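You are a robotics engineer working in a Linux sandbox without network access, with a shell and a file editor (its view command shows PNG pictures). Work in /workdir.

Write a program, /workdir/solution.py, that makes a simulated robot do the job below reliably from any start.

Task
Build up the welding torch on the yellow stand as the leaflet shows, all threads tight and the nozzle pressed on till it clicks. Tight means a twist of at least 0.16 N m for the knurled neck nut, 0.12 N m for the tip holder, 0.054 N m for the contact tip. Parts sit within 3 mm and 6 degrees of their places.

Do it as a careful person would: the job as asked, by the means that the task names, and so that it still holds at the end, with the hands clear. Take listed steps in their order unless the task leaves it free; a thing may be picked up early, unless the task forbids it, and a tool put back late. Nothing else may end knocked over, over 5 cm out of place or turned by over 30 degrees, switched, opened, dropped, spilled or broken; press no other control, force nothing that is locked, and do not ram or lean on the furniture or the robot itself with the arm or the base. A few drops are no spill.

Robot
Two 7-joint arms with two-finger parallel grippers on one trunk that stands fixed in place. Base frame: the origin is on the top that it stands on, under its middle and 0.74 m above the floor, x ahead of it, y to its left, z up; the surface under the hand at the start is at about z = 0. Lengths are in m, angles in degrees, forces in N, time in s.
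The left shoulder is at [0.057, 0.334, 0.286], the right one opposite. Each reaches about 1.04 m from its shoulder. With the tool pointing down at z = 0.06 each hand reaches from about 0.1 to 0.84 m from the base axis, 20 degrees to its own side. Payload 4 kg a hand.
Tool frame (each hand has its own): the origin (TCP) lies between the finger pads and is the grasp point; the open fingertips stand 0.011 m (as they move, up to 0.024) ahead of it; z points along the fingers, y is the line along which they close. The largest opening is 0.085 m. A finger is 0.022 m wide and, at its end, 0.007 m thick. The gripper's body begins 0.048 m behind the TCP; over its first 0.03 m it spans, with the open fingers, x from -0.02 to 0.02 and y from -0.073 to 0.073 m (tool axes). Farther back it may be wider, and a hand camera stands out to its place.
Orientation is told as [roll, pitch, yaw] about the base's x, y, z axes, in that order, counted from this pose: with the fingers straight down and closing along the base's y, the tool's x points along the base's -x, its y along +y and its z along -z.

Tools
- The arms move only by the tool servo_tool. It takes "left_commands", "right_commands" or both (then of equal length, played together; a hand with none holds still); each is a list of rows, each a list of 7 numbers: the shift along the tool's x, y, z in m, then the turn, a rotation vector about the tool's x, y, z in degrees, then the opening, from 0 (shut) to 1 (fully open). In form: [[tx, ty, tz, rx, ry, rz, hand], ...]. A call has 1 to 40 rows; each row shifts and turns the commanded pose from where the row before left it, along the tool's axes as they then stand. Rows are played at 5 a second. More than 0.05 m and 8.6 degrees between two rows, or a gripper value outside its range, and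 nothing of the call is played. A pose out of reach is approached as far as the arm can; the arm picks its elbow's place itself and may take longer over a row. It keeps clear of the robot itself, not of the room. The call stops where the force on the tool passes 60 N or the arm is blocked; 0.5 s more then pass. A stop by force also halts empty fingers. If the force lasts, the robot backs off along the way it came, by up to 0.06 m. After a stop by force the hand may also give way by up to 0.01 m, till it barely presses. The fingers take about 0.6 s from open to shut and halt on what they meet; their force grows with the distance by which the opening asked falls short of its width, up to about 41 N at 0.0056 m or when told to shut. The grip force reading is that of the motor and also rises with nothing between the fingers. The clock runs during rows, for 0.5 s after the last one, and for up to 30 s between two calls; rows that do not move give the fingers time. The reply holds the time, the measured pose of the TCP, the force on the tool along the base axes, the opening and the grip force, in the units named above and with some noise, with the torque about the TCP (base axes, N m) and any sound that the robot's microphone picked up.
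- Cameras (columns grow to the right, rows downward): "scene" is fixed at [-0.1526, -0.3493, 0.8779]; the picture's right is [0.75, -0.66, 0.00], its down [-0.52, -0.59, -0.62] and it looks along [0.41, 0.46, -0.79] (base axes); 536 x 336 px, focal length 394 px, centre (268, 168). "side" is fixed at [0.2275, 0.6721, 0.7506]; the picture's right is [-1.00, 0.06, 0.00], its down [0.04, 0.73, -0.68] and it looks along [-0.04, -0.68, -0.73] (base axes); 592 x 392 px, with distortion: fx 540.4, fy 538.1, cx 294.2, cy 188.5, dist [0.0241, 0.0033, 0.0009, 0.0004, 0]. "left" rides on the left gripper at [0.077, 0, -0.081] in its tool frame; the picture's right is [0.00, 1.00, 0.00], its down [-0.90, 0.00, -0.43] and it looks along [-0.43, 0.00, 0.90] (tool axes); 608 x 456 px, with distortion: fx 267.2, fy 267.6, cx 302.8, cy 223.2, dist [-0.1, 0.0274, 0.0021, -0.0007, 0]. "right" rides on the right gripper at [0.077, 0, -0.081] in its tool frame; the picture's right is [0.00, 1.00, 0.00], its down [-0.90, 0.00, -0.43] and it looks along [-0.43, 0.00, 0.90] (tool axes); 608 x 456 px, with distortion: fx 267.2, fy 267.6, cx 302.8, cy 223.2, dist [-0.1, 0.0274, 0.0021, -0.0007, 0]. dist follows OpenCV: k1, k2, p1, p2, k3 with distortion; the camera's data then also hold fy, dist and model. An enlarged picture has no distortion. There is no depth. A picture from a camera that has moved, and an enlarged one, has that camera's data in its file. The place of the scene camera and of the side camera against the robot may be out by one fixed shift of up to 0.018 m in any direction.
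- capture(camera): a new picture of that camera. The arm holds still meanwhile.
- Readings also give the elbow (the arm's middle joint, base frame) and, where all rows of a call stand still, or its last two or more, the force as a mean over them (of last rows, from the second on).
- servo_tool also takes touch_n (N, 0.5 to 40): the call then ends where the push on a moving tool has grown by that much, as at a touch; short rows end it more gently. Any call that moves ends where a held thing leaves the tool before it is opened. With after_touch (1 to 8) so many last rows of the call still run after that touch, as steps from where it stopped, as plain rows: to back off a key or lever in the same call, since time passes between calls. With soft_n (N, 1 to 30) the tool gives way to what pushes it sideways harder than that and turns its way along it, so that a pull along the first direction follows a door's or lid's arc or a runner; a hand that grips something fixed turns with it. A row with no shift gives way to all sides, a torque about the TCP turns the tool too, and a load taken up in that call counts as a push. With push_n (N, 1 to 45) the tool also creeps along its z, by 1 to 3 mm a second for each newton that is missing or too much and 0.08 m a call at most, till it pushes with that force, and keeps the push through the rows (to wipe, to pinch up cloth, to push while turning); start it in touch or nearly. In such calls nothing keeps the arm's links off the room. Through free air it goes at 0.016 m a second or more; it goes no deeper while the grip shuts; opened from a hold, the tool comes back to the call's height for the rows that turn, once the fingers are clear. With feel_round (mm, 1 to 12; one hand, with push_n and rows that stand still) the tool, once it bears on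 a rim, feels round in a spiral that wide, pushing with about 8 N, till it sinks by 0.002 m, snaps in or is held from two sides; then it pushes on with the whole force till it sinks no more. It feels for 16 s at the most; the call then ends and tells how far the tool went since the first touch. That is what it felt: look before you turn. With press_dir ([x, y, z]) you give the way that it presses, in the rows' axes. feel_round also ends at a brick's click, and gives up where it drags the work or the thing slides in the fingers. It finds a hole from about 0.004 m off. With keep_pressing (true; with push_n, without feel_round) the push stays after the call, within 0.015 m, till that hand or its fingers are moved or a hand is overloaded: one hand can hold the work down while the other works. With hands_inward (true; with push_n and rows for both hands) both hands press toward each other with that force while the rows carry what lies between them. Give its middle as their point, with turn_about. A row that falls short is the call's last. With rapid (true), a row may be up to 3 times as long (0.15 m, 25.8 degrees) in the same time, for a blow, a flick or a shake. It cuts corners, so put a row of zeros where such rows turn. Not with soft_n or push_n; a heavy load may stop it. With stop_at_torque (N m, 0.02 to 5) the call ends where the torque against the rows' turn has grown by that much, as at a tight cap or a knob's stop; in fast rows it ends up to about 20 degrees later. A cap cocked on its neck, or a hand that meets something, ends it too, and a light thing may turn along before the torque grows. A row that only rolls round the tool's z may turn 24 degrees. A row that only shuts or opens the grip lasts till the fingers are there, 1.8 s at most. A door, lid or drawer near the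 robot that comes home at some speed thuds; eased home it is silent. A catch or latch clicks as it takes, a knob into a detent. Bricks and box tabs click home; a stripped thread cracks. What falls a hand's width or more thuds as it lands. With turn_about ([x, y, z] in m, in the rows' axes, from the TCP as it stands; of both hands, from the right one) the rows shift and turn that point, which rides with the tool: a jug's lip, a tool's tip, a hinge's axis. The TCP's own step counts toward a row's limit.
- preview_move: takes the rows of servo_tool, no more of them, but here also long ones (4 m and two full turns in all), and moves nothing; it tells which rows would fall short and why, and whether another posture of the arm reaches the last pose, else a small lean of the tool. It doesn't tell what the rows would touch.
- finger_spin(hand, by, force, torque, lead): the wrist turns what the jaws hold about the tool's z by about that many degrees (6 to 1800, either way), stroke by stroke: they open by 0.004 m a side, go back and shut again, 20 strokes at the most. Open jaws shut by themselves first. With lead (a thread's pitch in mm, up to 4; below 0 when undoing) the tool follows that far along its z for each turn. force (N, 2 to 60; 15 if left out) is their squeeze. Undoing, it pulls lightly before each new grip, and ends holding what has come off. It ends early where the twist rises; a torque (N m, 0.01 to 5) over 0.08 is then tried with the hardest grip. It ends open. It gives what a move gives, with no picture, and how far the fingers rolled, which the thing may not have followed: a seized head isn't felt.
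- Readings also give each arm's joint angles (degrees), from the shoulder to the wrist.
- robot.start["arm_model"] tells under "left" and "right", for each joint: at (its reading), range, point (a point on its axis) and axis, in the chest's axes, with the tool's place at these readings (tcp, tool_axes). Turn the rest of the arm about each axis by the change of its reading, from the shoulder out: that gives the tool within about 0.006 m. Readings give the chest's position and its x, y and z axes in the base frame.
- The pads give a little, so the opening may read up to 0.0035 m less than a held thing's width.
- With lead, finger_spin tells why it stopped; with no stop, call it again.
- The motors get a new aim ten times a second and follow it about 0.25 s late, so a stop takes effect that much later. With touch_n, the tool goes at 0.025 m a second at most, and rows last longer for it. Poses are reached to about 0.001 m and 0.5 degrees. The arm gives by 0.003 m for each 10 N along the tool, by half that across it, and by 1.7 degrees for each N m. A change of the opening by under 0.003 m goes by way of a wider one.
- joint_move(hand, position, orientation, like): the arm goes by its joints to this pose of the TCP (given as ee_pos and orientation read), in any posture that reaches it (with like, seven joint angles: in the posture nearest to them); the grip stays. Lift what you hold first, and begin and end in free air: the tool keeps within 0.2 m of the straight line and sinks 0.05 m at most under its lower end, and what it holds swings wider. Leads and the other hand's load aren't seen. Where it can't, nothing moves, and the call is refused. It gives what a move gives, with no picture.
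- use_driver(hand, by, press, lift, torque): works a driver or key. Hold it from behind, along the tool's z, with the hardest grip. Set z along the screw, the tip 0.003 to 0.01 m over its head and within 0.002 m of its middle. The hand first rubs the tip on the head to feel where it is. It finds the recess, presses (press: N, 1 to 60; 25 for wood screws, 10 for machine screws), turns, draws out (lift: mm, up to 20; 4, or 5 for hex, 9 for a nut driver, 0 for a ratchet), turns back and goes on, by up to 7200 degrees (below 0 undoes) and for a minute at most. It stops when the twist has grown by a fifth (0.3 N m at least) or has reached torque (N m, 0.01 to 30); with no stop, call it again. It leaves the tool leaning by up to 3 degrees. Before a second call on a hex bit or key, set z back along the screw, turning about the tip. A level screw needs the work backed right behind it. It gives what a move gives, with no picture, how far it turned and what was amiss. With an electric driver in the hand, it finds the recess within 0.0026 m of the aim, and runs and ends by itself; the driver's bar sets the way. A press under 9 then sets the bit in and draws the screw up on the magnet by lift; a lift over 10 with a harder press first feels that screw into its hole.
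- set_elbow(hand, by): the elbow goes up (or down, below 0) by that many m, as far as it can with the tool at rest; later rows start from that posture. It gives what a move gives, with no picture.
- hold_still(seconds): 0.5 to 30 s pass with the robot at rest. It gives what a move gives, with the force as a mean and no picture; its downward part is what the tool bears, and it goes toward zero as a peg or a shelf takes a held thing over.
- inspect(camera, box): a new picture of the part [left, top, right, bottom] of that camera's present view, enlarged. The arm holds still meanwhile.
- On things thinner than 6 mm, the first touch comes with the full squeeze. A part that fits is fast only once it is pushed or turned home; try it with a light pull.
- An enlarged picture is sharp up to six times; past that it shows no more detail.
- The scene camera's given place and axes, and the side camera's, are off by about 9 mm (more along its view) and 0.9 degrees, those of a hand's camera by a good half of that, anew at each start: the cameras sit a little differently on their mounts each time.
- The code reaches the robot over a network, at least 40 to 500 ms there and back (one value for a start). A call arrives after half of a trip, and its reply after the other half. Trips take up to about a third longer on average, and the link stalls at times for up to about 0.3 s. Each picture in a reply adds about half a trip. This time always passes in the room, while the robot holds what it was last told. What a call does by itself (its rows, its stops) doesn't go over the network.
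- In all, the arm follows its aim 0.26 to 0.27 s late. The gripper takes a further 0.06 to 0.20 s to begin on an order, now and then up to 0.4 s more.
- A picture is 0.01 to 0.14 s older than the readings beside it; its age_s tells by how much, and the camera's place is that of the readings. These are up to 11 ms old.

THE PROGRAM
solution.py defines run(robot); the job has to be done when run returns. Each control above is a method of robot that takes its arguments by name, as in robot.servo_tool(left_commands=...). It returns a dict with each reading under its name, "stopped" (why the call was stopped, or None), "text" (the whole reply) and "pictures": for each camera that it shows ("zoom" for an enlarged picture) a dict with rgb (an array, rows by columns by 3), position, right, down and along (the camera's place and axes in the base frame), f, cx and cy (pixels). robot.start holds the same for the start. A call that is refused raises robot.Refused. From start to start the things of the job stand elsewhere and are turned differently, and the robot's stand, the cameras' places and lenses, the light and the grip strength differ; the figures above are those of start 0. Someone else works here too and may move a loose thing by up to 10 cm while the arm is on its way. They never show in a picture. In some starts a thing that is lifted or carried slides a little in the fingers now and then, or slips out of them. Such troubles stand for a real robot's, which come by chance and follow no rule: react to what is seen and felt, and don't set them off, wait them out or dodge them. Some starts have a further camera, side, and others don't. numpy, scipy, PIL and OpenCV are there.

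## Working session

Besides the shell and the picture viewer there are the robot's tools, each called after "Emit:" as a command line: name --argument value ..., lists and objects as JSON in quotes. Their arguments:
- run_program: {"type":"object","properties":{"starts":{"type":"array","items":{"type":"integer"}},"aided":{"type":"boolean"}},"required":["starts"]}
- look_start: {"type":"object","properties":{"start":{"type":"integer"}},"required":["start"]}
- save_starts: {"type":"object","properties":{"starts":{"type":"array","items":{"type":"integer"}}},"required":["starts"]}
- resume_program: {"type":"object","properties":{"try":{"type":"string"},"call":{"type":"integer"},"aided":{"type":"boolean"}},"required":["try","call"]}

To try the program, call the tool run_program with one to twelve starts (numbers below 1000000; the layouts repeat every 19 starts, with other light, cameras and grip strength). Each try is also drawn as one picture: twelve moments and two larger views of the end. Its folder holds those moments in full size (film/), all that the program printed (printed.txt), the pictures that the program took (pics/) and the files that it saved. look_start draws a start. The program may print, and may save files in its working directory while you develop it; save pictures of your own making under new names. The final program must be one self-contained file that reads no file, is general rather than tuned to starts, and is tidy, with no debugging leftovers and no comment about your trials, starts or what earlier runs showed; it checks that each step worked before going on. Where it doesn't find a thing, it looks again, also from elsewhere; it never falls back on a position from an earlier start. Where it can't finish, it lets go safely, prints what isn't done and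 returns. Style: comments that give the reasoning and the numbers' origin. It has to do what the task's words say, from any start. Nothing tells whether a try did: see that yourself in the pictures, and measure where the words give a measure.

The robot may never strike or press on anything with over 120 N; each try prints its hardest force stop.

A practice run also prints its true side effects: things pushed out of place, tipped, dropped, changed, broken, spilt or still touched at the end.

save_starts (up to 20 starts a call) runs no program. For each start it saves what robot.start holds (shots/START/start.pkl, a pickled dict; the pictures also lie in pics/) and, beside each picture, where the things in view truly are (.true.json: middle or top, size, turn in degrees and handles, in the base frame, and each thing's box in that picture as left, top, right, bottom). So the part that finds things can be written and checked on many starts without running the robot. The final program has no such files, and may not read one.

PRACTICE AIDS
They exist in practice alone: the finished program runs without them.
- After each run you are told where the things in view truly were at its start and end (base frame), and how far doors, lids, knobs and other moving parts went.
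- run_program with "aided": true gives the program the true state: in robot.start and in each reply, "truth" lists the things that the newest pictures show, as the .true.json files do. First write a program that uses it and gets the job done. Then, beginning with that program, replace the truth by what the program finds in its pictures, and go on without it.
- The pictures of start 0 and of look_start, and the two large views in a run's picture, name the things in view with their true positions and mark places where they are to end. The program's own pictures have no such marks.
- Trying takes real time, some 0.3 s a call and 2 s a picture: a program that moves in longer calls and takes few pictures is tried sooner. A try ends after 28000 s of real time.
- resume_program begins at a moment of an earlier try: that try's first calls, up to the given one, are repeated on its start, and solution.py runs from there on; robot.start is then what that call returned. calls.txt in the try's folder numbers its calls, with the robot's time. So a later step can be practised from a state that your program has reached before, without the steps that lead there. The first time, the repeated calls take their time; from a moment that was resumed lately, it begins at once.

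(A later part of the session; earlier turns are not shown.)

```bash
cd /workdir/dev; cat src/00_head.py src/10_geom.py src/20_things.py
```

```text
"""Builds up the welding torch on the yellow stand.

The leaflet's order is: neck, knurled nut, insulator, tip holder, gas diffuser, contact tip,
nozzle. Every thing is found by its colour and measured by laying the edges of its model on
enlarged pictures; the hand cameras are first calibrated on the stand. Arm, grip and path are
chosen with a model of the robot and of all that stands round it. Each part is measured again
in the fingers, set on by touch, screwed or pressed home, and checked in a picture.

Lengths are in m, and in mm where they describe a shape; angles are in degrees.
"""

import heapq
import itertools
import math
from dataclasses import dataclass
from functools import cache, cached_property
from typing import NamedTuple

import cv2
import numpy as np
from numpy.linalg import norm
from scipy.optimize import least_squares
from scipy.spatial import ConvexHull
from scipy.spatial.transform import Rotation


class Trouble(Exception):
    """Something did not go as it should; the message says what."""




# ---------------------------------------------------------------- geometry

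MM = 0.001
UP = np.array([0.0, 0.0, 1.0])
FINGERS_DOWN = np.diag([-1.0, 1.0, -1.0])   # tool axes at orientation [0, 0, 0]


def unit(v):
    return v / np.maximum(norm(v, axis=-1, keepdims=True), 1e-12)


def turn(axis, degrees):
    """Rotation matrix about "x", "y" or "z"."""
    return rotation([math.radians(degrees) * (axis == name) for name in "xyz"])


def rotation(rotvec):
    return cv2.Rodrigues(np.asarray(rotvec, float))[0]


def rotvec(matrix):
    return Rotation.from_matrix(matrix).as_rotvec()


def slope(v):
    """The angle between a direction and the z axis."""
    return math.degrees(math.atan2(math.hypot(v[0], v[1]), v[2]))


def heading(v):
    return math.degrees(math.atan2(v[1], v[0]))


def wrap(degrees, period=360):
    return (degrees + period / 2) % period - period / 2


class Pose:
    """A place p and axes R; called on points, it takes them to the outer frame."""

    def __init__(self, p=(0, 0, 0), R=np.eye(3)):
        self.p, self.R = np.array(p, float), np.array(R, float)

    def __call__(self, points):
        return np.asarray(points) @ self.R.T + self.p

    def __matmul__(self, other):
        return Pose(self(other.p), self.R @ other.R)

    @property
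    def axis(self):
        return self.R[:, 2]

    def inv(self):
        return Pose(-self.p @ self.R, self.R.T)

    def moved(self, shift):
        return Pose(self.p + shift, self.R)

    def turned(self, axis, degrees):
        """Turned about an axis of its own."""
        return Pose(self.p, self.R @ turn(axis, degrees))

    def upright(self, height):
        """Set straight, at that height."""
        return Pose((*self.p[:2], height)).turned("z", heading(self.R[:, 0]))

    def nudged(self, step):
        """Shifted by step[:3] (mm) and turned by step[3:] (degrees), in its own axes."""
        return self @ Pose(step[:3] * MM, rotation(np.radians(step[3:])))

    def toward(self, other, share):
        """That share of the straight way to the other pose."""
        way = self.inv() @ other
        return self @ Pose(way.p * share, rotation(rotvec(way.R) * share))


def ring(radius, z, sides=36):
    a = np.arange(sides) * 2 * np.pi / sides
    return np.c_[radius * np.sin(a), radius * np.cos(a), np.full(sides, z)]


def lathe(*profile, sides=36):
    """Corners of a turned body, from (radius, height) pairs."""
    return np.vstack([ring(r, z, sides) for r, z in profile])


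def oblong(half_x, half_y, z):
    return np.array([[half_x, half_y, z], [-half_x, half_y, z],
                     [-half_x, -half_y, z], [half_x, -half_y, z]], float)


def slab(half_x, half_y, bottom, top, bevel=0):
    return np.vstack([oblong(half_x, half_y, bottom), oblong(half_x, half_y, top - bevel),
                      oblong(half_x - bevel, half_y - bevel, top)])


def prism(half_x, *outline):
    """Corners of a body with this (y, z) outline, drawn out along x."""
    return np.array([(x, y, z) for y, z in outline for x in (-half_x, half_x)], float)


def lattice(span, step, first=(1, 0, 0), second=(0, 1, 0)):
    """Offsets that cover a disc in the plane of two directions."""
    n = int(span / step)
    a, b = np.mgrid[-n:n + 1, -n:n + 1].reshape(2, -1) * step
    near = np.hypot(a, b) <= span
    return np.outer(a[near], first) + np.outer(b[near], second)


class Shape:
    """A union of convex bodies (corners in mm), and the rims of holes in their flat ends.

    One description serves for outlines, for edge fitting and for clearances. Between the two
    heights of chrome it mirrors its surroundings, and shows no outline.
    """

    def __init__(self, bodies, rims=(), spacing=1.0, chrome=(0, 0)):
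        self.bodies = [np.asarray(b, float) * MM for b in bodies]
        self.corners = np.vstack(self.bodies)
        self.low, self.high = self.corners.min(axis=0), self.corners.max(axis=0)
        self.box = np.array(list(itertools.product(*zip(self.low, self.high))))
        self.middle = (self.low + self.high) / 2
        self.radius = norm(self.corners - self.middle, axis=1).max()
        self.planes, edges = [], []
        for body in self.bodies:
            hull = ConvexHull(body)
            self.planes.append(np.unique(hull.equations.round(7), axis=0))
            normals = hull.equations[:, :3]
            for face, neighbours in enumerate(hull.neighbors):
                for corner, other in enumerate(neighbours):
                    if other > face and normals[face] @ normals[other] < 0.9999:
                        a, b = body[np.delete(hull.simplices[face], corner)]
                        edges.append((a, b - a, normals[face], normals[other]))
        for rim in rims:
            rim = rim * MM
            face = UP if rim[0, 2] > 0 else -UP
            edges += [(a, b - a, face, face) for a, b in zip(rim, np.roll(rim, 1, axis=0))]
        # Points along the edges, each with its stretch of edge and the two faces' normals.
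        counts = [max(1, round(norm(edge[1]) / (spacing * MM))) for edge in edges]
        starts, spans, self.first, self.second = np.repeat(edges, counts, axis=0).swapaxes(0, 1)
        shares = np.concatenate([(np.arange(n) + 0.5) / n for n in counts])
        self.points = starts + spans * shares[:, None]
        self.stretches = spans / np.repeat(counts, counts)[:, None]
        bend = np.sum(self.first * self.second, axis=1)
        self.sharp = (bend < np.cos(np.radians(31))) | (bend > 0.9999)   # creases and rims
        self.matt = (self.points[:, 2] <= chrome[0] * MM) | (self.points[:, 2] >= chrome[1] * MM)
        # A thinned set of them is enough to feel for clearance.
        cells = np.unique(np.round(self.points / (4 * MM)), axis=0, return_index=True)[1]
        self.probes = np.vstack([self.corners, self.points[cells]])

    def hides(self, points, eye):
        """Which of the points the shape hides from the eye (all in its own frame)."""
        hidden = np.zeros(len(points), bool)
        rays = eye - points
        for planes in self.planes:
            # 0.05 mm of slack keeps a body from hiding its own surface.
            height = points @ planes[:, :3].T + planes[:, 3] + 0.05 * MM
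            rate = rays @ planes[:, :3].T + 1e-15
            cut = -height / rate
            enter = np.where(rate < 0, cut, 0).max(axis=1)
            leave = np.where(rate > 0, cut, 1).min(axis=1)
            hidden |= np.maximum(enter, 0) < np.minimum(leave, 1)
        return hidden

    def edges(self, eye):
        """Points and stretches of the outline and the creases that show from the eye."""
        rays = eye - self.points
        first = np.sum(rays * self.first, axis=1) > 0
        second = np.sum(rays * self.second, axis=1) > 0
        chosen = np.flatnonzero(((first != second) | (self.sharp & first)) & self.matt)
        chosen = chosen[~self.hides(self.points[chosen], eye)]
        return self.points[chosen], self.stretches[chosen]

    def distance(self, points):
        """Distance of points from the shape; never too large, and negative inside."""
        return np.min([(points @ p[:, :3].T + p[:, 3]).max(axis=-1) for p in self.planes], axis=0)


class Solid:
    """A shape at a place."""

    def __init__(self, shape, pose=Pose()):
        self.shape, self.pose, self.back = shape, pose, pose.inv()
        box = pose(shape.box)
        self.low, self.high = box.min(axis=0), box.max(axis=0)

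    def distance(self, points):
        return self.shape.distance(self.back(points))

    def gap(self, other, enough):
        """The gap between two solids, where it is less than enough."""
        if max((self.low - other.high).max(), (other.low - self.high).max()) > enough:
            return enough
        for a, b in ((self, other), (other, self)):
            points = (b.back @ a.pose)(a.shape.probes)
            near = np.all((points > b.shape.low - enough) & (points < b.shape.high + enough), axis=1)
            if near.any():
                enough = min(enough, b.shape.distance(points[near]).min())
        return enough


# ---------------------------------------------------------------- the things on the bench
# Their sizes were measured by fitting these models to enlarged pictures.

def colour(brightness=(0, 9), greenness=(-9, 9), warmth=(-9, 9)):
    """Bounds on log brightness, log(green^2 / (red blue)) and log(red / blue)."""
    return np.array([brightness, greenness, warmth], float).T


GREEN = colour((3.6, 5.4), (0.14, 0.42), (-0.3, 0.4))
YELLOW = colour((3.9, 9), (0.55, 9), (0.9, 9))
BRASS = colour((3.3, 9), (0.38, 9), (0.55, 9))
COPPER = colour((3.2, 9), (-0.35, 0.45), (0.6, 9))
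RED = colour((3.2, 9), (-9, -0.4), (0.45, 9))
WHITE = colour((4.9, 9), (-0.12, 0.13), (-0.2, 0.45))
PALE = colour((4.5, 9), (-0.12, 0.13), (-0.2, 0.45))   # white, even in the shade
BLACK = colour((0, 4.3), (-0.2, 0.13), (-0.3, 0.3))


def standing(period=1, step=1):
    """Upright poses, at the turns that look different."""
    return [Pose().turned("z", yaw) for yaw in range(0, period, step)]


def tipped(shape, tilt, period=360):
    """Poses that rest on the ground at this tilt, with the middle over the origin."""
    R = turn("y", tilt)
    rest = Pose([-(R @ shape.middle)[0], 0, -(shape.corners @ R[2]).min()], R)
    return [yaw @ rest for yaw in standing(period, 10 if shape.radius < 0.03 else 5)]


@dataclass(eq=False)
class Thing:
    name: str
    shape: Shape
    colour: np.ndarray
    rests: list                 # the poses in which it is most likely to stand
    grain: float                # the step of the search for it
    pose: Pose = None           # where it is, if that is known
    plug: "Thing" = None        # the only piece of it that is not round; it fits at two turns

    @property
    def solid(self):
        return Solid(self.shape, self.pose)

    @property
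    def middle(self):
        return self.pose(self.shape.middle)


class Band(NamedTuple):
    """A stretch of a part's length that the pads may hold, and its thickness there."""

    low: float
    high: float
    width: float


@dataclass(eq=False, kw_only=True)
class Part(Thing):
    """A part of the torch. Its heights on the torch are those of its foot over the bench."""

    tilts: tuple                # the other tilts at which it can come to rest
    shank: Band                 # a round stretch, by which it is carried
    rim: float                  # the height at which it meets the first narrow fit
    rest: float                 # the height at which it stays on by itself
    seat: float                 # the height at which it is home
    slack: float                # how far short of its rest it may be let go
    pitch: float = 0.0          # of its thread
    torque: float = 0.0         # what the task calls tight
    flats: Band = None          # a hexagon by which it is turned, with flats across its x axis
    flange: Band = None
    snaps: bool = False
    upended: bool = False       # whether it was upside down when a hand last came for it
    wound: float = 0.0          # how far it has been turned since it was set on
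    grain: float = 1.2 * MM

    @property
    def band(self):
        """Where it is held; upside down, a thicker foot is in the way of the shank."""
        return (self.flats or self.flange or self.shank) if self.upended else self.shank

    @property
    def waist(self):
        return UP * (self.band.low + self.band.high) / 2

    @property
    def thread(self):
        """The turn that takes it from where it rests to its seat."""
        return (self.rest - self.seat) / self.pitch * 360

    def level(self, more=0):
        """Its height on the thread, once it is turned that much more."""
        return max(self.rest - (self.wound + more) * self.pitch / 360, self.seat)

    @cached_property
    def falls(self):
        return [tipped(self.shape, tilt, 360 if tilt < 180 else 60 if self.flats else 1)
                for tilt in self.tilts]


WALL_SHAPE = Shape([slab(1500, 100, 0, 1500) + (0, 100, 0)], spacing=1000)


def make_stand():
    """Plate, block, black body, threaded socket, side pipe and bolts."""
    def level(body, x, z):
        return body[:, [0, 2, 1]] + (x, 0, z)

    bodies = [slab(60, 45, 0, 9.6), slab(30, 26, 9.6, 45.3),
              lathe((19, 45.3), (19, 77.5), (15.5, 80.6)),
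              lathe((11.7, 80.6), (11.7, 96.2), (11.3, 97)),
              level(lathe((8.6, 26), (8.6, 51.5)), 0, 27)]
    bodies += [lathe((5.8, 9.6), (5.8, 13.5), sides=6) + at for at in oblong(48, 33, 0)]
    bodies += [level(lathe((4.6, -26), (4.6, -29.5), sides=6), x, 17) for x in (-21, 21)]
    return Thing("stand", Shape(bodies, [oblong(6.6, 4.6, 97)], 2), YELLOW, standing(360, 6), 4 * MM)


def make_block():
    """The nylon block in which the neck waits."""
    return Thing("nylon block", Shape([slab(60, 30, 0, 24)], spacing=2), WHITE,
                 standing(180, 6), 4 * MM)


def make_leaflet():
    """A sloping board on a flat foot; its y axis points away from the reader."""
    bodies = [prism(210, (-92, 0), (-92, 2.5), (59, 265), (62, 263)),
              prism(210, (-92, 0), (-92, 2.5), (96, 2.5), (96, 0))]
    return Thing("leaflet", Shape(bodies, spacing=8), WHITE, standing(360, 5), 10 * MM)


def make_parts():
    """The parts, in the leaflet's order."""
    foot = [slab(6.2, 4.2, -14, 0, bevel=0.3) * (1, 1, -1), lathe((11, 14), (11, 18))]
    plug = Thing("plug", Shape(foot + [lathe((8.5, 18), (8.5, 40))], spacing=0.5, chrome=(17.9, 41)),
                 BRASS, standing(180, 15), MM)
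    neck = Shape(foot + [lathe((8.5, 18), (8.5, 89)), lathe((5.5, 89), (5.5, 102)),
                         lathe((3.9, 102), (3.9, 109), (3, 110))], chrome=(18.1, 88.9))
    nut = Shape([lathe((18.7, 0), (18.7, 14)), lathe((16.6, 14), (16.6, 18.3), (15.8, 19))],
                [ring(9.7, 19), ring(12.3, 0)])
    insulator = Shape([lathe((13.5, 0), (13.5, 2.5)), lathe((10.5, 2.5), (10.5, 13.2), (9.8, 14))],
                      [ring(6.5, 14), ring(6.5, 0)])
    holder = Shape([lathe((9.2, 0), (9.2, 11.7), sides=6), lathe((6, 11.7), (6, 27.3), (5.3, 28))],
                   [ring(3.4, 28), ring(4.4, 0)])
    diffuser = Shape([lathe((9.5, 0), (9.5, 13.3), (8.9, 14))], [ring(6.9, 14), ring(6.9, 0)])
    tip = Shape([lathe((2.4, 0), (2.9, 0.5), (2.9, 6)), lathe((5, 6), (5, 25), (3.25, 31.4), (2.6, 32))],
                [ring(0.7, 32, sides=12)])
    nozzle = Shape([lathe((13.3, 0), (13.3, 45), (10.2, 67))], [ring(8.1, 67), ring(10.8, 0)])
    return [
        Part("torch neck", neck, BRASS, standing(), tilts=(92,), grain=2 * MM,
             shank=Band(0.022, 0.087, 0.017), plug=plug,
             rim=0.097, rest=0.083, seat=0.083, slack=0.007),
        Part("knurled neck nut", nut, BLACK, standing(), tilts=(90, 180),
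             shank=Band(0.002, 0.012, 0.037), pitch=0.0015, torque=0.16,
             rim=0.158, rest=0.0925, seat=0.088, slack=0.0025),
        Part("insulator", insulator, RED, standing(), tilts=(106, 180),
             shank=Band(0.004, 0.013, 0.021), flange=Band(0, 0.003, 0.027),
             rim=0.193, rest=0.172, seat=0.172, slack=0.007),
        Part("tip holder", holder, BRASS, standing(60, 15), tilts=(97, 180),
             shank=Band(0.014, 0.027, 0.012), flats=Band(0.002, 0.012, 0.017), pitch=0.00125, torque=0.12,
             rim=0.193, rest=0.191, seat=0.186, slack=0.001),
        Part("gas diffuser", diffuser, PALE, standing(), tilts=(90,),
             shank=Band(0.002, 0.013, 0.019),
             rim=0.214, rest=0.198, seat=0.198, slack=0.007),
        Part("contact tip", tip, COPPER, standing(), tilts=(90,),
             shank=Band(0.008, 0.025, 0.010), pitch=0.001, torque=0.054,
             rim=0.214, rest=0.212, seat=0.208, slack=0.001),
        Part("gas nozzle", nozzle, COPPER, standing(), tilts=(90, 180), grain=2 * MM,
             shank=Band(0.004, 0.045, 0.026), snaps=True,
             rim=0.212, rest=0.186, seat=0.175, slack=0.004),
    ]
```

```bash
cd /workdir/dev; cat src/40_body.py src/50_arm.py
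```

```text
# ---------------------------------------------------------------- the robot's body
# Links are those of robot.start["arm_model"]; outlines were measured in pictures of the robot.

UPPER_ARM, FOREARM, HAND = 0.4208, 0.3143, 0.3096
SHOULDERS = {"left": np.array([0.06, 0.33, 0.2858]), "right": np.array([0.06, -0.33, 0.2858])}
SIGHT = Pose((0.077, 0, -0.081)).turned("y", -25.5).turned("z", 90)   # a hand camera, on its tool

# A posture has the elbow straight up, which leaves six angles: azimuth, shoulder, elbow,
# forearm roll, wrist and hand roll. These bounds keep clear of the joints' ends and of the
# stretched elbow and wrist, where the robot would swing its elbow aside.
LOWEST = np.array([-140, -45, 22, -140, 14, -155])
HIGHEST = np.array([140, 110, 140, 140, 111, 155])

UPPER_ARM_SHAPE = Shape([lathe((62, -50), (62, 470), sides=12)], spacing=25)
FOREARM_SHAPE = Shape([lathe((58, -45), (50, 355), sides=12)], spacing=25)
WRIST_SHAPE = Shape([lathe((39, -105), (39, -240), sides=12), lathe((39, -240), (52, -345), sides=12),
                     slab(12, 18, -126, -84) + (-44, 0, 0),      # cable box
                     slab(24, 46, -174, -143) + (56, 0, 0)],     # the arm's own sensor head
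                    spacing=10)
PALM = prism(14, (-18, -49), (18, -49), (44, -87), (38, -105), (-38, -105), (-44, -87))
CAMERA_SHAPE = Shape([np.vstack([slab(19, 22, -112, -73) + (81, 0, 0), slab(2, 15, -135, -110) + (38, 0, 0)])],
                     spacing=10)
ARM_BASE_SHAPE = Shape([lathe((56, 0), (56, 240), sides=12), lathe((66, 225), (66, 340), sides=12)], spacing=15)
POLE = Solid(Shape([lathe((52, 0), (52, 40), (40, 85), sides=12), slab(92, 30, 80, 112) + (-22, 0, 0),
                    np.vstack([ring(24, 110, 12), ring(30, 1100, 12) + (-260, 0, 0)])], spacing=15))
ARM_BASES = {name: Solid(ARM_BASE_SHAPE, Pose(at * (1, 1, 0))) for name, at in SHOULDERS.items()}
TRUNK = [POLE, *ARM_BASES.values()]


def fingertips(opening):
    """How far the fingertips stand ahead of the TCP; they swing on links of 57 mm."""
    return np.sqrt(0.0571 ** 2 - (opening / 2 - 0.0049) ** 2) - 0.0325


@cache
def gripper(opening_mm):
    """The shapes of the fingers and of their links with the palm, in the tool frame."""
    y, z = opening_mm / 2, fingertips(opening_mm * MM) / MM
    fingers = [prism(11, (y, z), (y + 7, z), (y + 7, z - 38), (y, z - 38)),
               prism(7.5, (y + 7, z - 6), (y + 13.5, z - 7), (y + 13.5, z - 38), (y + 7, z - 38))]
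    links = [prism(14, (y + 2, z - 38), (y + 15, z - 38), (y + 32, z - 47), (73, -80), (70, -92), (8, -90)),
             prism(20, (y + 2, z - 60), (y + 15, z - 60), (21, -87), (8, -87))]
    fingers, links = ([body * (1, side, 1) for body in bodies for side in (1, -1)]
                      for bodies in (fingers, links))
    return Shape(fingers, spacing=3), Shape(links + [PALM], spacing=6)


def forward(shoulder, posture):
    """The elbow's place and the tool's pose in a posture."""
    upper = Pose(shoulder).turned("z", posture[0]).turned("y", posture[1])
    fore = Pose(upper(UP * UPPER_ARM), upper.R).turned("y", posture[2])
    hand = Pose(fore(UP * FOREARM), fore.R).turned("z", posture[3]).turned("y", posture[4])
    return fore.p, Pose(hand(UP * HAND), hand.R).turned("z", posture[5] + 180)


def inverse(shoulder, tool):
    """The posture that puts the tool there (bounds aside), or None if it is too far."""
    wrist = tool(-UP * HAND) - shoulder
    bend = (wrist @ wrist - UPPER_ARM ** 2 - FOREARM ** 2) / (2 * UPPER_ARM * FOREARM)
    if abs(bend) >= 1:
        return None
    elbow = np.arccos(bend)
    raised = np.arctan2(FOREARM * np.sin(elbow), UPPER_ARM + FOREARM * bend)
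    arm = [heading(wrist), slope(wrist) - np.degrees(raised), np.degrees(elbow)]
    R = (turn("z", arm[0]) @ turn("y", arm[1] + arm[2])).T @ tool.R
    return np.array(arm + [heading(R[:, 2]), slope(R[:, 2]), heading(R[2] * (1, -1, 0))])


def link(shape, start, end):
    return Solid(shape, Pose(start).turned("z", heading(end - start)).turned("y", slope(end - start)))


def hand_shapes(opening):
    return [*gripper(round(opening / MM)), WRIST_SHAPE, CAMERA_SHAPE]


def limbs(shoulder, elbow, tool, opening):
    """The solids of an arm: fingers, links, wrist, camera, forearm and upper arm."""
    return [Solid(shape, tool) for shape in hand_shapes(opening)] + [
        link(FOREARM_SHAPE, elbow, tool(-UP * HAND)), link(UPPER_ARM_SHAPE, shoulder, elbow)]



# ---------------------------------------------------------------- the arms

WIDEST = 0.085
# Lengths of a row. A stop takes effect 0.26 s late and the arm gives 1 mm for 2 N, so a touch
# comes out about 13 N harder than asked when wary, and 4 N harder when feeling.
BRISK, WARY, FEELING = 0.035, 0.005, 0.0015
ROW_TURN = 8.4
DRAWN_IN = [-10, 85, 0, 85]     # from shoulder to wrist: the hand is 0.5 m high, near its base


class HandCamera(Camera):
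    """Its place follows from the tool's; that in its pictures differs from it by up to 2 mm."""

    def __init__(self, robot, arm):
        self.arm = arm
        super().__init__(robot, arm.name)

    def told(self):
        return self.arm.tool @ SIGHT


class Arm:
    """An arm's readings and moves; load is the solid that it holds, in the tool frame."""

    def __init__(self, robot, name):
        self.robot, self.name, self.shoulder = robot, name, SHOULDERS[name]
        self.side = 1 if name == "right" else -1
        # The lookout has its camera high over the bench; it waits there or farther aside.
        self.lookout = self.aside = np.r_[8 * self.side, DRAWN_IN, 0]
        self.opening, self.load = WIDEST, None
        self.read(robot.start)
        self.camera = HandCamera(robot, self)

    def read(self, reply):
        def own(key):
            return np.array(reply[f"{self.name}_{key}"])

        turned = Rotation.from_euler("xyz", own("orientation"), degrees=True).as_matrix()
        self.tool = Pose(own("ee_pos"), turned @ FINGERS_DOWN)
        self.elbow, self.width, self.heard = own("elbow"), float(own("width")), reply.get("heard") or ""
        self.force, self.torque = own("wrist_force"), own("torque")
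        return reply["stopped"]

    @property
    def solids(self):
        return limbs(self.shoulder, self.elbow, self.tool, self.width)

    def holds(self, band):
        return abs(self.width - band.width) < 3.5 * MM   # so much the pads may give

    def twist(self, point):
        """The torque on the tool about the vertical through that point."""
        return (self.torque + np.cross(self.tool.p - point, self.force))[2]

    def is_at(self, pose, distance=0.005, degrees=3):
        way = self.tool.inv() @ pose
        return norm(way.p) < distance and norm(rotvec(way.R)) < np.radians(degrees)

    def follow(self, poses, step=BRISK, opening=None, **stops):
        """Sets the fingers if asked, then goes through the poses; tells if a stop ended that.

        The rows count from the measured pose, so each move mends the error of the one before.
        """
        ways = [] if opening is None else [Pose()]
        self.opening = self.opening if opening is None else opening
        for a, b in itertools.pairwise([self.tool, *poses]):
            count = int(max(norm(b.p - a.p) / step, np.degrees(norm(rotvec(a.R.T @ b.R))) / ROW_TURN))
            stations = [a.toward(b, share) for share in np.linspace(0, 1, count + 2)]
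            ways += [c.inv() @ d for c, d in itertools.pairwise(stations)]
        ways.append(Pose())   # lets the arm settle
        rows = [np.r_[way.p, np.degrees(rotvec(way.R)), self.opening / WIDEST] for way in ways]
        for some in np.array_split(rows, math.ceil(len(rows) / 40)):
            stopped = self.read(self.robot.servo_tool(**{f"{self.name}_commands": some.tolist()}, **stops))
            if self.load and self.width < 3 * MM:
                self.load = None
                raise Trouble("it slipped out of the fingers")
            if self.load and "thud" in self.heard:
                raise Trouble("something else was heard to fall")
            if stopped and not stops:
                raise Trouble(f"the {self.name} arm was stopped: {stopped}")
            if stopped:
                return True
        return False

    def go(self, poses, step=BRISK, opening=None, **stops):
        """Like follow, but the tool has to get there."""
        if self.follow(poses, step, opening, **stops):
            raise Trouble(f"the {self.name} hand touched something on its way")
        # Half a degree of error at the start of a long way puts its end some millimetres off.
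        if not self.is_at(poses[-1]) and self.is_at(poses[-1], 0.03, 15):
            self.follow(poses[-1:], WARY, touch_n=4)
        if not self.is_at(poses[-1]):
            raise Trouble(f"the {self.name} hand fell short of its aim")

    def set_fingers(self, opening):
        self.follow([], opening=opening)

    def push(self, force):
        """Pushes straight down and gives way to the sides, so that a chamfer can guide the load."""
        self.follow([self.tool] * 9, push_n=force, soft_n=1, press_dir=(-UP @ self.tool.R).tolist())

    def rise(self, height):
        """Straight up, slowly while the fingers are among things."""
        self.follow([self.tool.moved(UP * height * share ** 2) for share in np.linspace(0.15, 1, 7)])

    def mind_elbow(self):
        """Raises the elbow again where it has drifted aside, since all plans have it up."""
        posture = inverse(self.shoulder, self.tool)
        if posture is not None and norm(self.elbow - forward(self.shoulder, posture)[0]) > 0.15:
            self.read(self.robot.set_elbow(hand=self.name, by=0.3))

    def is_in(self, posture):
        return self.is_at(forward(self.shoulder, posture)[1])

    def assume(self, posture):
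        """Goes to a posture in free air by the joints, which ends any winding of the arm."""
        tool = forward(self.shoulder, posture)[1]
        joints = np.insert(posture * [self.side, 1, 1, -self.side, 1, -self.side], 2, 0)
        orientation = Rotation.from_matrix(tool.R @ FINGERS_DOWN).as_euler("xyz", degrees=True)
        for _ in range(3):
            try:
                self.read(self.robot.joint_move(hand=self.name, position=tool.p.tolist(),
                                                orientation=orientation.tolist(), like=joints.tolist()))
            except self.robot.Refused:
                self.read(self.robot.set_elbow(hand=self.name, by=0.3))
            if self.is_at(tool):
                return
        raise Trouble(f"the {self.name} arm cannot be drawn in")
```

```bash
cd /workdir/dev; cat src/70_plan.py
```

```text
# ---------------------------------------------------------------- planning

# The gaps that fingers, links, wrist, camera, forearm, upper arm and load (as it is, and after a
# slide) need, and those that leave no doubt. They grow with how loosely each place is known.
NEEDED = np.array([1.2, 4, 5, 5, 15, 15, 0, -12]) * MM
WANTED = np.array([4.5, 20, 20, 20, 50, 50, 5, 0]) * MM
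ON_THE_WAY = 0.02   # added for brisk moves, which cut corners
GAPE = 0.01         # how much wider than a part the fingers open


def cheapest(trials):
    """The least cost and its trial's result. A trial is a generator that yields its costs.

    Only the trial that is cheapest so far, or nearly, is carried on, so most are hardly begun.
    """
    heap = [(0, number, trial) for number, trial in enumerate(trials)]
    while heap:
        cost, number, trial = heapq.heappop(heap)
        try:
            cost += next(trial)
            while heap and cost < heap[0][0] * 1.2:
                cost += next(trial)
        except StopIteration as end:
            return cost, end.value
        if cost < np.inf:
            heapq.heappush(heap, (cost, number, trial))
    return np.inf, None


@cache
def grips(part, band, overhang=False, upended=False):
    """The ways to hold the part across its y axis, as costs and tool poses in its frame.

    With overhang, the pad may reach past the band's lower end.
    """
    tip, palm, found = fingertips(band.width), Shape([PALM], spacing=6), []
    pad = np.array([(x, 0, z) for x in (-0.011, 0.011) for z in (tip - 0.038, tip)])
    axis = np.outer(np.arange(band.low, band.high, 0.25 * MM), UP)
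    flip = Pose(UP * (band.low + band.high)).turned("y", 180) if upended else Pose()
    for lean, above, beyond in itertools.product(
            range(-130, 131, 10), (-15, -7) * overhang + (0, 2, 5, 9, 13, 22, 32, 48), (3.5, 7, 11, 14, 17)):
        # The pad ends so many mm above the band's lower end, and so many beyond the part's axis.
        R = FINGERS_DOWN @ turn("y", lean)
        ahead, corners = 1 if lean <= 0 else -1, pad @ R.T
        grip = Pose([ahead * (beyond * MM - (ahead * corners[:, 0]).max()), 0,
                     band.low + above * MM - corners[:, 2].min()], R)
        # The pad has to bear on a good length of the part even if the hand is 2 mm off.
        lines = grip.inv()(axis + np.array([[[-2 * MM, 0, 0]], [[2 * MM, 0, 0]]]))
        borne = np.all((lines > pad[0]) & (lines < pad[-1]) | [False, True, False], axis=2)
        length = borne.sum(axis=1).min() * 0.25 * MM
        gap = min(Solid(shape, flip @ grip).gap(Solid(part.shape), 0.02) for shape in (palm, CAMERA_SHAPE))
        if length > 2.9 * MM and gap > 0.008:
            off_centre = abs(lines[borne][:, 0].mean()) / 0.011
            found.append((0.3 + (lean / 30) ** 2 + np.log(min(band.high - band.low, 0.04) / length)
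                          + 0.5 * off_centre + max(0.01 * above, -0.2 * above), flip @ grip))
    return found


class Room:
    """The room that one arm has while the other waits aside; one thing may be left out."""

    def __init__(self, arm, bench, but=None):
        other = next(each for each in bench.arms if each is not arm)
        waiting = limbs(other.shoulder, *forward(other.shoulder, other.aside), other.opening)
        self.arm, self.obstacles = arm, bench.solids(but) + waiting + [bench.wall()]
        self.lows, self.highs = np.array([(solid.low, solid.high) for solid in self.obstacles]).swapaxes(0, 1)
        self.own_base = np.array([solid is ARM_BASES[arm.name] for solid in self.obstacles])
        # Till some part is found, the hand keeps above the tallest: the neck in its block.
        self.floor = 0 if any(part.pose for part in bench.parts) else 0.125
        self.now = inverse(arm.shoulder, arm.tool)

    def posture(self, tool):
        posture = inverse(self.arm.shoulder, tool)
        if posture is not None and np.all((posture > LOWEST) & (posture < HIGHEST)):
            return posture
        return None

    def strain(self, posture, opening, load=None, spare=0):
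        """0 for an easy posture, about 1 for each limit that it comes near, infinite past one."""
        if posture is None:
            return np.inf
        slack = np.minimum(posture - LOWEST, HIGHEST - posture)
        cost = np.sum(np.clip(1 - slack / 12, 0, 1) ** 2)
        elbow, tool = forward(self.arm.shoulder, posture)
        solids = limbs(self.arm.shoulder, elbow, tool, opening)
        if load:
            drops = (0, slide(load)) if spare >= ON_THE_WAY else (0,)
            solids += [Solid(load.shape, (tool @ load.pose).moved(-UP * drop)) for drop in drops]
        for solid, needed, wanted in zip(solids, NEEDED + spare, WANTED + spare):
            gap = min(wanted, solid.pose(solid.shape.corners)[:, 2].min() - self.floor)
            near = np.all((self.lows < solid.high + gap) & (self.highs > solid.low - gap), axis=1)
            if solid.shape is UPPER_ARM_SHAPE:
                near &= ~self.own_base
            for index in np.flatnonzero(near):
                gap = solid.gap(self.obstacles[index], gap) if gap >= needed else gap
            if gap < needed:
                return np.inf
            cost += ((wanted - gap) / (wanted - needed)) ** 2
        return cost

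    def visit(self, tool, opening, lift):
        """A trial of coming straight down to that pose from lift above it."""
        posture = self.posture(tool)
        yield np.inf if posture is None else 0.05 + norm(posture - self.now) / 600
        yield self.strain(posture, opening)
        heights = np.arange(lift, 0, -0.012)
        for height in heights:
            yield self.strain(self.posture(tool.moved(UP * height)), opening) / len(heights)
        return tool

    def stations(self, a, b, pace=1):
        """Postures from a to b, a row apart."""
        start, end = (forward(self.arm.shoulder, posture)[1] for posture in (a, b))
        count = int(max(norm(end.p - start.p) / (0.8 * BRISK), norm(b - a) / 7) / pace)
        return np.linspace(a, b, count + 2)[1:]

    def is_free(self, a, b, spare):
        return all(self.strain(posture, self.arm.opening, self.arm.load, spare) < np.inf
                   for posture in self.stations(a, b))

    def headroom(self):
        """How far straight up the tool best goes from where it is; 0.1 m is worth one near limit."""
        arm, costs = self.arm, {}
        for height in np.arange(0, 0.3 - arm.tool.p[2], 0.02):
            posture = self.posture(arm.tool.moved(UP * height))
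            if posture is None and height:
                break
            costs[height] = min(self.strain(posture, arm.opening, arm.load), 99) - 10 * height
        return min(costs, key=costs.get, default=0)

    def ladder(self, tool):
        """Ever freer postures over that pose: up as far as it goes, then drawn in."""
        rungs = [inverse(self.arm.shoulder, tool)]
        while len(rungs) < 9 and self.posture(tool := tool.moved(UP * 0.04)) is not None:
            # Only where the way straight up is barred does it slant, toward the most room.
            if not self.is_free(rungs[-1], self.posture(tool), 0):
                tool = min((tool.moved(shift) for shift in ring(0.025, 0, 8)),
                           key=lambda each: self.strain(self.posture(each), self.arm.opening, self.arm.load))
                if self.posture(tool) is None or not self.is_free(rungs[-1], self.posture(tool), 0):
                    break
            rungs.append(self.posture(tool))
        drawn_in = np.r_[rungs[-1][0], DRAWN_IN, rungs[-1][5]]
        for posture in np.linspace(rungs[-1], drawn_in, 5)[1:]:
            if not self.is_free(rungs[-1], posture, ON_THE_WAY / 4):
                break
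            rungs.append(posture)
        return rungs

    def route(self, tool):
        """The poses on the way to that one: up one ladder, across by the joints, down another."""
        up, down = self.ladder(self.arm.tool), self.ladder(tool)
        for spare, pace in ((ON_THE_WAY, 1), (ON_THE_WAY / 3, 0.5), (0, 0.3)):
            starts, ends = ([k for k, rung in enumerate(rungs) if self.is_free(rung, rung, spare)]
                            for rungs in (up, down))
            for i, j in sorted(itertools.product(starts, ends), key=sum):
                if self.is_free(up[i], down[j], spare):
                    # Each corner is named twice, for a pause that keeps it from being cut.
                    corners = up[:i + 1] + [up[i], down[j]] + down[j::-1]
                    return [forward(self.arm.shoulder, posture)[1] for a, b in itertools.pairwise(corners)
                            for posture in self.stations(a, b, pace)]
        raise Trouble(f"there is no free way for the {self.arm.name} arm")

    def viewpoint(self, point, distance, slant, bearing, spread):
        """A pose whose camera looks at the point, from about that slant and bearing; or None."""
        def trial(turned, slanted):
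            yield 0.1 + abs(turned) / (2 * spread) + abs(slanted) / 60
            R = turn("z", bearing + turned) @ FINGERS_DOWN @ turn("y", slope(SIGHT.axis) - slant - slanted)
            tool = Pose(point - R @ SIGHT(UP * distance), R)
            yield self.strain(self.posture(tool), self.arm.opening, spare=ON_THE_WAY)
            return tool

        options = itertools.product(range(-spread, spread + 1, 15), range(-30, 31, 10))
        return cheapest(itertools.starmap(trial, options))[1]


def clearance(part):
    """How far over its place on the ground a part, or the hand that comes for it, is clear."""
    return part.shape.high[2] + 0.025


# Ways to take a part, for ever tighter spots: the step between the rolls that are tried, the gape,
# and the angles at which the fingers may come askew (closing, they set a loose part straight).
MANNERS = [(15, GAPE, (0,)), (5, GAPE / 2, (0,)), (7.5, GAPE / 2, (-12, 12, -24, 24, -36, 36))]


def plan_pick(rooms, part, places, shunned):
    """Arm, tool pose, opening and place, to take the part to the first possible place; or None."""
    part.upended = slope(part.pose.axis) > 135
    ways = grips(part, part.band, bool(part.band.width + MM > 2 * part.shape.high[0]), part.upended)
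    level, waist = heading(part.pose.R[2].round(3)), Pose(part.waist)   # so rolled, the fingers close level

    @cache
    def putting(room, place, grip, roll):
        return cheapest(room.visit(pose.turned("z", roll) @ grip, part.band.width + GAPE, place.lift)
                        for pose in place.poses)[0]

    @cache
    def frame(roll, skew):
        return part.pose.turned("z", roll) @ waist.turned("x", skew) @ waist.inv()

    def reaching(room, tool, opening):
        # A grip within 30 degrees of one that went wrong costs extra.
        yield 0.01 + 3 * sum(np.sum(tool.R * R) > 2.73 for arm, R in shunned if arm is room.arm)
        yield from room.visit(tool, opening, clearance(part))
        return room.arm, tool, opening

    @cache
    def taking(room, grip, rolls, gape, skew):
        opening = part.band.width + gape + 0.016 * math.radians(abs(skew))
        return cheapest(reaching(room, frame(roll, skew) @ grip, opening)
                        for roll in rolls if frame(roll, skew).R[2] @ grip.axis < 0.01)

    def trial(room, place, cost, grip, rolls, gape, skew):
        yield cost + abs(skew) / 3
        cost, choice = taking(room, grip, rolls, gape, skew)
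        yield cost
        yield putting(room, place, grip, rolls[0] if part.plug else 0)
        return (*choice, place)

    for (step, gape, skews), place in itertools.product(MANNERS[:2] if part.plug else MANNERS, places):
        # The roll at which it is taken matters for the putting only if the part is keyed.
        rolls = tuple(level + np.arange(0, 360, step))
        options = itertools.product(rooms, ways, zip(rolls) if part.plug else [rolls], skews)
        if choice := cheapest(trial(room, place, *grip, some, gape, skew) for room, grip, some, skew in options)[1]:
            return choice
    return None


def plan_roll(rooms, part, stroke):
    """Arm and tool poses for shut fingers to roll a lying part toward more room; or None."""
    waist = part.pose(part.waist)
    top = waist + UP * (part.band.width / 2 + 2 * MM)

    def trial(room, side, flip, lean):
        way = unit(np.cross(part.pose.axis, UP)) * side * stroke
        moved = Solid(part.shape, part.pose.moved(way / 2))
        gain = sum(solid.gap(moved, 0.05) - solid.gap(part.solid, 0.05) for solid in room.obstacles)
        yield 0.1 + (lean / 30) ** 2 + (10 if gain < 0 else 0) + way @ unit(waist - room.arm.shoulder)
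        R = turn("z", heading(way) + flip) @ turn("x", lean) @ FINGERS_DOWN
        # The lowest edge of the fingertips is level, and runs along the way.
        edge = min((R @ (0, y, fingertips(0)) for y in (0, -0.007, 0.007)), key=lambda p: round(p[2], 4))
        tools = [Pose(top - edge, R), Pose(top - edge + way, R)]
        for tool in tools:
            yield from room.visit(tool, 0, clearance(part))
        return room.arm, *tools

    return cheapest(itertools.starmap(trial, itertools.product(rooms, (1, -1), (0, 180), range(-50, 51, 10))))[1]


def plan_shift(rooms, block, way):
    """Arm and tool pose to hold the block across, and to move it by that way; or None."""
    width, moved = 2 * block.shape.high[1], Solid(block.shape, block.pose.moved(way))

    def trial(room, along, flip, lean):
        yield 0.1 + (lean / 30) ** 2 + abs(along) / 0.04
        yield 0 if all(solid.gap(moved, 0.01) > 0.005 for solid in room.obstacles) else np.inf
        tips = block.pose @ Pose((along, 0, 0.01), turn("z", flip) @ FINGERS_DOWN @ turn("y", lean))
        tool = tips @ Pose(-UP * fingertips(width))
        for each in (tool, tool.moved(way)):
            yield from room.visit(each, width + GAPE, clearance(block))
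        return room.arm, tool

    options = itertools.product(rooms, np.linspace(-0.04, 0.04, 5), (0, 180), range(-40, 41, 10))
    return cheapest(itertools.starmap(trial, options))[1]


def plan_strokes(rooms, part, lift):
    """The arm, the tool pose at which a stroke begins, and the arc that it can turn clockwise."""
    band = part.flats or part.band
    opening = band.width + GAPE
    stride = 4 if part.flats else 1   # strokes go in steps of 15 degrees, or from flat to flat

    def trial(room, cost, grip):
        yield cost + 1
        tools = [part.pose.turned("z", 30 - 15 * step) @ grip for step in range(24)]
        postures = [room.posture(tool) for tool in tools] * 2
        strains = [room.strain(posture, opening) for posture in postures[:24]] * 2

        def stroke(first, steps):
            span = slice(first, first + steps + 1)
            yield 20 / steps - 0.9 + max(strains[span])
            # Where a joint has to turn much faster than the tool, the elbow swings aside.
            yield np.inf if np.abs(np.diff(postures[span], axis=0)).max() > 24 else 0
            yield from (0 if each < np.inf else each for each in room.visit(tools[first], opening, lift))
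            return room.arm, tools[first], 15 * steps

        cost, choice = cheapest(itertools.starmap(stroke, itertools.product(
            range(0, 24, stride), range(8 if part.flats else 3, 21, stride))))
        yield cost
        return choice

    return cheapest(trial(room, *grip) for room in rooms for grip in grips(part, band))[1]
```

```bash
cd /workdir/dev; sed -n 1,330p src/80_job.py
```

```text
# ---------------------------------------------------------------- the job

ATTEMPTS = 10       # for each part
ALOFT = 0.38        # a move by the joints may sink 0.05 m, and the leaflet is 0.265 m high
TORQUE_NOISE = 0.02  # the scatter of a single reading, which the robot does not average


def pecks(part, count):
    """Offsets (shift, turn) at which to try a part that catches, the likeliest first.

    The chamfers forgive about 1.2 mm and the neck's socket 3 degrees, which the aim may just miss.
    """
    shifts = np.vstack([[0, 0, 0], ring(1.5, 0, 6), ring(2.8, 0, 10)]) * MM
    offsets = itertools.product(shifts, range(-16, 17, 4) if part.plug else [0])
    ranked = sorted(offsets, key=lambda each: math.hypot(norm(each[0]) / MM, each[1] / 4))
    return ranked[:3 * count if part.plug else count]


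def feel_down(arm, part, goal, offsets):
    """Lowers the part by touch; where it catches, it is lifted and tried at the next offset."""
    def foot():
        return arm.tool(arm.load.pose.p)[2]

    def is_down():
        return foot() < part.rest + part.slack

    def hover(pose, height):
        tool = pose.moved(UP * (height + 2.5 * MM - pose.p[2])) @ arm.load.pose.inv()
        arm.follow([arm.tool.moved(UP * (tool.p[2] - arm.tool.p[2])), tool], FEELING)

    def touch():
        arm.follow([arm.tool.moved(UP * (part.rest - 7 * MM - foot()))], FEELING, touch_n=2.5)
        return foot()

    if arm.follow([goal.moved(UP * (part.rim + 8 * MM - part.rest)) @ arm.load.pose.inv()], WARY, touch_n=3):
        return False
    caught, untried = part.rim + 3 * MM, list(offsets)
    if part.slack < 2 * MM:
        # No picture tells so small a drop, so the rim is felt first, 3 mm beside the hole.
        hover(goal.moved(arm.tool.R[:, 1] * 3 * MM), caught)
        error, caught = touch() - part.rim, part.rim
        if abs(error) > 6 * MM:
            return False
        arm.load = Solid(part.shape, arm.load.pose @ Pose(-UP * error))
    while untried and not is_down():
        shift, spin = untried.pop(0)
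        hover(goal.moved(shift).turned("z", spin), caught)
        touch()
        if not is_down():
            arm.push(7)
        if foot() < min(caught, part.rim) - 4 * MM:   # past one narrow place, which has centred it
            goal, untried = arm.tool @ arm.load.pose, list(offsets)
        caught = foot()
    return is_down() and foot() > part.rest - 4 * MM   # any lower, it is beside the torch


def is_tight(twists, torque):
    """Whether the last three or more readings exceed the torque by more than noise explains."""
    excess = np.minimum((np.array(twists[::-1]) - torque) / TORQUE_NOISE, 3)   # no one spike decides
    return any(excess[:count].sum() > 3 * count ** 0.5 for count in range(3, len(twists) + 1))


class Screwing:
    """A hand that screws a part down in strokes, each from the first pose clockwise along an arc."""

    STEPS = 12   # of 3 degrees; from the first resistance, each thread is tight within 25 degrees

    def __init__(self, part, arm, first, arc):
        self.part, self.arm, self.first, self.arc = part, arm, first, arc
        self.band, self.start, self.along = part.flats or part.band, part.pose, 0

    def tools(self, angles, holding):
        """The tool's poses at those angles along the arc; holding, it follows the thread."""
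        levels = [self.part.level(holding * (angle - self.along)) for angle in angles]
        return [self.start.upright(level).turned("z", -angle) @ self.start.inv() @ self.first
                for level, angle in zip(levels, angles)]

    def go_back(self, angle):
        self.arm.go(self.tools(np.r_[self.along:angle:-8, angle], False), opening=self.band.width + GAPE)
        self.along = angle

    def turn(self, span, pace, **stops):
        """Turns the part by span, at pace a row; tells if a stop ended that."""
        arm, part = self.arm, self.part
        angles = self.along + np.linspace(0, span, math.ceil(span / pace) + 1)[1:]
        stopped = arm.follow(self.tools(angles, True), **stops)
        gain = (heading(self.first.R[:, 1]) - heading(arm.tool.R[:, 1]) - self.along + 20) % 360 - 20
        part.wound, self.along = part.wound + gain, self.along + gain
        part.pose = self.start.upright(part.level()).turned("z", -self.along)
        return stopped

    def tighten(self):
        """Turns on by small steps while something resists; gives the twists, each read at rest."""
        twists, torque = [], self.part.torque
        while len(twists) < self.STEPS and self.along < self.arc - 4 and not is_tight(twists, torque):
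            # A stop eases the hand, so the first steps say nothing about the thread.
            if len(twists) > 4 and np.mean(twists[2:]) < 1.5 * TORQUE_NOISE:
                break
            self.turn(0 if twists and twists[-1] > torque + 3 * TORQUE_NOISE else 3, 3)
            twists.append(self.arm.twist(self.start.p))
        return twists

    def stroke(self):
        """Takes a new grip and turns; gives the twist that the part has borne, if that is enough."""
        arm, part = self.arm, self.part
        limit = min(0.1, 1.25 * part.torque)
        self.go_back((self.along + 5) % 60 - 5 if part.flats else 0)
        arm.mind_elbow()
        arm.go(self.tools([self.along], False))
        arm.set_fingers(0)
        if not arm.holds(self.band):
            raise Trouble("it is not between the fingers")
        while (left := self.arc - self.along) > 4:
            # The seat is hard and a stop comes late, so the last third of a turn is slow.
            brisk = min(left, part.thread - 120 - part.wound)
            span, pace = (brisk, 8) if brisk > 8 else (min(left, 95), 2.5)
            stopped = self.turn(span, pace, stop_at_torque=limit)
            twists = self.tighten() if stopped or arm.twist(self.start.p) > 2 * TORQUE_NOISE else []
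            if is_tight(twists, part.torque):
                return np.mean(twists[-3:])
            # Where the pads slip, a reading at rest shows only two thirds of the twist that
            # they gave while turning. The stop judges that one, and without noise.
            if len(twists) == self.STEPS:
                return limit if stopped and limit > part.torque else None
        return None


@dataclass(eq=False)
class Place:
    """Where a part can be put."""

    poses: list     # those that it may have there
    lift: float     # from how far above it comes straight down
    slack: float    # how far short of it the part may be let go


class Job:
    def __init__(self, robot):
        self.robot = robot
        self.arms = [Arm(robot, "left"), Arm(robot, "right")]
        self.bench = Bench(robot, self.arms)
        self.undone = list(self.bench.parts)
        # The arms and tool axes with which the present part was last tried, and went wrong.
        self.tried, self.shunned = [], []
        self.handled, self.block_shifted = self.undone[0], False

    def build(self):
        for last in (False, False, True):
            try:
                self.survey()
                break
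            except Trouble as trouble:
                if last:
                    raise
                print(f"Looking round once more: {trouble}.")
        for part in self.bench.parts:
            self.mount(part)
            self.undone.remove(part)
            print(f"The {part.name} is on.")

    # ------------------------------------------------------------ getting about

    def rooms(self, but=None):
        return [Room(arm, self.bench, but) for arm in self.arms]

    def draw_in(self, arm, posture):
        if arm.tool.p[2] < ALOFT - 0.01:
            route = Room(arm, self.bench).route(forward(arm.shoulder, posture)[1])
            arm.follow(itertools.takewhile(lambda tool: tool.p[2] < ALOFT + BRISK, route))
        if not arm.is_in(posture):
            arm.assume(posture)
        if arm.opening < WIDEST and not arm.load:   # open fingers hide the least from the camera
            arm.set_fingers(WIDEST)

    def park(self, but=None):
        for arm in self.arms:
            if arm is not but:
                self.draw_in(arm, arm.aside)

    def overlook(self):
        """Whole pictures from all cameras, with the arms at their lookouts."""
        for arm in sorted(self.arms, key=lambda arm: arm.is_in(arm.aside)):
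            self.draw_in(arm, arm.lookout)
        return [self.bench.overlook(camera) for camera in self.bench.cameras]

    def travel(self, arm, tool):
        if arm.is_at(tool, 0.02, 20):
            arm.go([tool], WARY)
            return
        self.park(but=arm)
        arm.mind_elbow()
        arm.go(Room(arm, self.bench).route(tool))

    # ------------------------------------------------------------ looking

    def survey(self):
        bench = self.bench
        for camera in bench.cameras:
            camera.mount, camera.calibrated = Pose(), False
        for arm in self.arms:
            inward = unit((arm.shoulder - arm.tool.p) * (1, 1, 0))
            arm.follow([arm.tool.moved((UP + inward) * max(0.0, ALOFT - arm.tool.p[2]))])
        for azimuth in (8, 25):
            for arm in self.arms:
                arm.lookout[0] = azimuth * arm.side
            views = self.overlook()
            if bench.find(bench.leaflet, views) and bench.find(bench.stand, views):
                break
        else:
            raise Trouble("the stand and the leaflet are not both to be seen")
        for thing in (bench.stand, bench.leaflet):
            thing.pose = thing.pose.upright(0)
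        # Only its side pipe tells the stand's back, which is toward the leaflet, from its front.
        if bench.stand.pose.inv()(bench.leaflet.middle)[1] < 0:
            bench.stand.pose = bench.stand.pose.turned("z", 180)
        for arm in self.arms:
            outward = np.r_[-60 * arm.side, DRAWN_IN, 0]
            if Room(arm, bench).is_free(arm.lookout, outward, ON_THE_WAY):
                arm.aside = outward
        self.calibrate()
        views = self.overlook()
        bench.refind(bench.leaflet, views)
        # Large things come first, so that no piece of one is taken for a small one.
        loose = sorted([bench.block, *bench.parts], key=lambda thing: -np.ptp(thing.shape.box, 0).prod())
        for thing in loose:
            bench.find(thing, views)
        for thing in loose:
            if not thing.pose:
                self.search(thing, bench.stand.pose.p)

    def calibrate(self):
        """Fits the stand's place and the cameras' mounts to pictures from all round it."""
        bench, stand = self.bench, self.bench.stand
        near, far, freest = [], {}, dict.fromkeys(bench.fixed, 0)

        def take_pictures(arm):
            near.append(bench.look(arm.camera, stand, stand.middle, 0.015))
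            # The arms get in a fixed camera's way, so its freest view of the stand is kept.
            for camera, merit in bench.watchers(stand, stand.pose).items():
                if merit > 1.05 * freest.get(camera, np.inf):
                    far[camera], freest[camera] = bench.look(camera, stand, stand.middle, 0.025), merit

        def sightings(view, share):
            guess = sweep([view], stand, [stand.pose], lattice(0.06, stand.grain))[0]
            found = fit([view], stand, fit([view], stand, guess, SEEMINGLY).pose, SEEMINGLY)
            return found.seen if found.merit > BORNE_OUT and found.share > share else []

        for arm in self.arms:
            take_pictures(arm)
        for arm in self.arms:
            room = Room(arm, bench)
            tools = [room.viewpoint(stand.middle, distance, slant, bearing, 30) for distance, slant, bearing
                     in ((0.24, 20, 0), (0.28, 45, 90), (0.24, 20, 180), (0.28, 45, 270))]
            for tool in sorted(filter(None, tools), key=lambda tool: room.posture(tool)[5]):
                self.travel(arm, tool)
                take_pictures(arm)
        seen = [edges for view in near if view for edges in sightings(view, 0)]
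        if len(seen) < 4:
            raise Trouble("the stand does not show well from close by")
        stand.pose, miss = reconcile(seen, stand.pose, ON_THE_GROUND)
        if miss > MM:
            raise Trouble("the pictures of the stand do not agree")
        # One picture has to show most of the stand, and each round finds more of its true edges.
        for view in 3 * list(far.values()):
            if seen := sightings(view, 0.55):
                reconcile(seen, stand.pose, np.zeros(6))
        bench.cameras = [camera for camera in bench.cameras if camera.calibrated]

    def vantages(self, point, distance, slant):
        """Brings one hand's camera to look at the point, and then the other's."""
        for arm in sorted(self.arms, key=lambda arm: arm.is_in(arm.aside)):
            bearing = heading(arm.shoulder - point)
            if tool := Room(arm, self.bench).viewpoint(point, distance, slant, bearing, 180):
                self.travel(arm, tool)
                yield arm.camera

    def prospects(self, near):
        """Whole pictures: from the lookouts, then from all over the bench."""
        yield self.overlook()
        points = [point for point in near * (1, 1, 0) + lattice(0.9, 0.3) if self.bench.inland(point) > 0]
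        for point in sorted(points, key=lambda point: norm(point - near)):
            for camera in self.vantages(point, 0.45, 10):
                yield [self.bench.overlook(camera)]

    def search(self, thing, lost_at):
        """Looks for the thing from ever more places, till a look from close by bears it out."""
        bench = self.bench
        for views in self.prospects(lost_at):
            if thing is not bench.block and len(views) > 1:
                bench.refind(bench.block, views)
            if (bench.find(thing, views) or bench.find_on_top(thing, views[:2])) and self.look_closely(thing):
                return True
            thing.pose = None
        return False

    def look_closely(self, thing):
        """Measures the thing anew; from above, except where only a slant shows its plug."""
        slant = 55 if thing.plug and slope(thing.pose.axis) < 30 else 10
        return any(self.look_round(camera, thing) or self.bench.refind(thing, [self.bench.overlook(camera)])
                   for camera in self.vantages(thing.middle, 0.28, slant))

    def look_round(self, camera, part):
        """Measures the part's neighbours, then the part; tells if that was seen in its place."""
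        bench = self.bench
        for thing in (bench.block, *self.undone):
            if (thing.pose and thing is not part and thing.solid.distance(part.middle) < 0.1
                    and camera in bench.watchers(thing, thing.pose)
                    and not bench.spot(camera, thing, thing.middle, NEAR)):
                bench.refind(thing, [bench.overlook(camera)])
        return bench.spot(camera, part, part.middle, NEAR)

    def look_again(self, part):
        """Finds the part anew; tells if it was still about in its place."""
        middle = part.middle
        if not (self.look_closely(part) or self.search(part, middle)):
            raise Trouble("it is nowhere to be seen")
        return norm(part.middle - middle) < NEAR

    def find_on_torch(self, part):
        """A part that left the fingers over the torch may well have stayed on it, or on its rim."""
        bench = self.bench
        if not part.pose or part in bench.torch():
            part.pose = part.pose or bench.on_torch(part.rest)
            found = bench.measure_on_torch(part, part.pose)
            if not found and any(self.vantages(part.middle, 0.28, 55)):
                found = (bench.measure_on_torch(part, part.pose)
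                         or bench.measure_on_torch(part, bench.on_torch(part.rim)))
            part.pose = found
```

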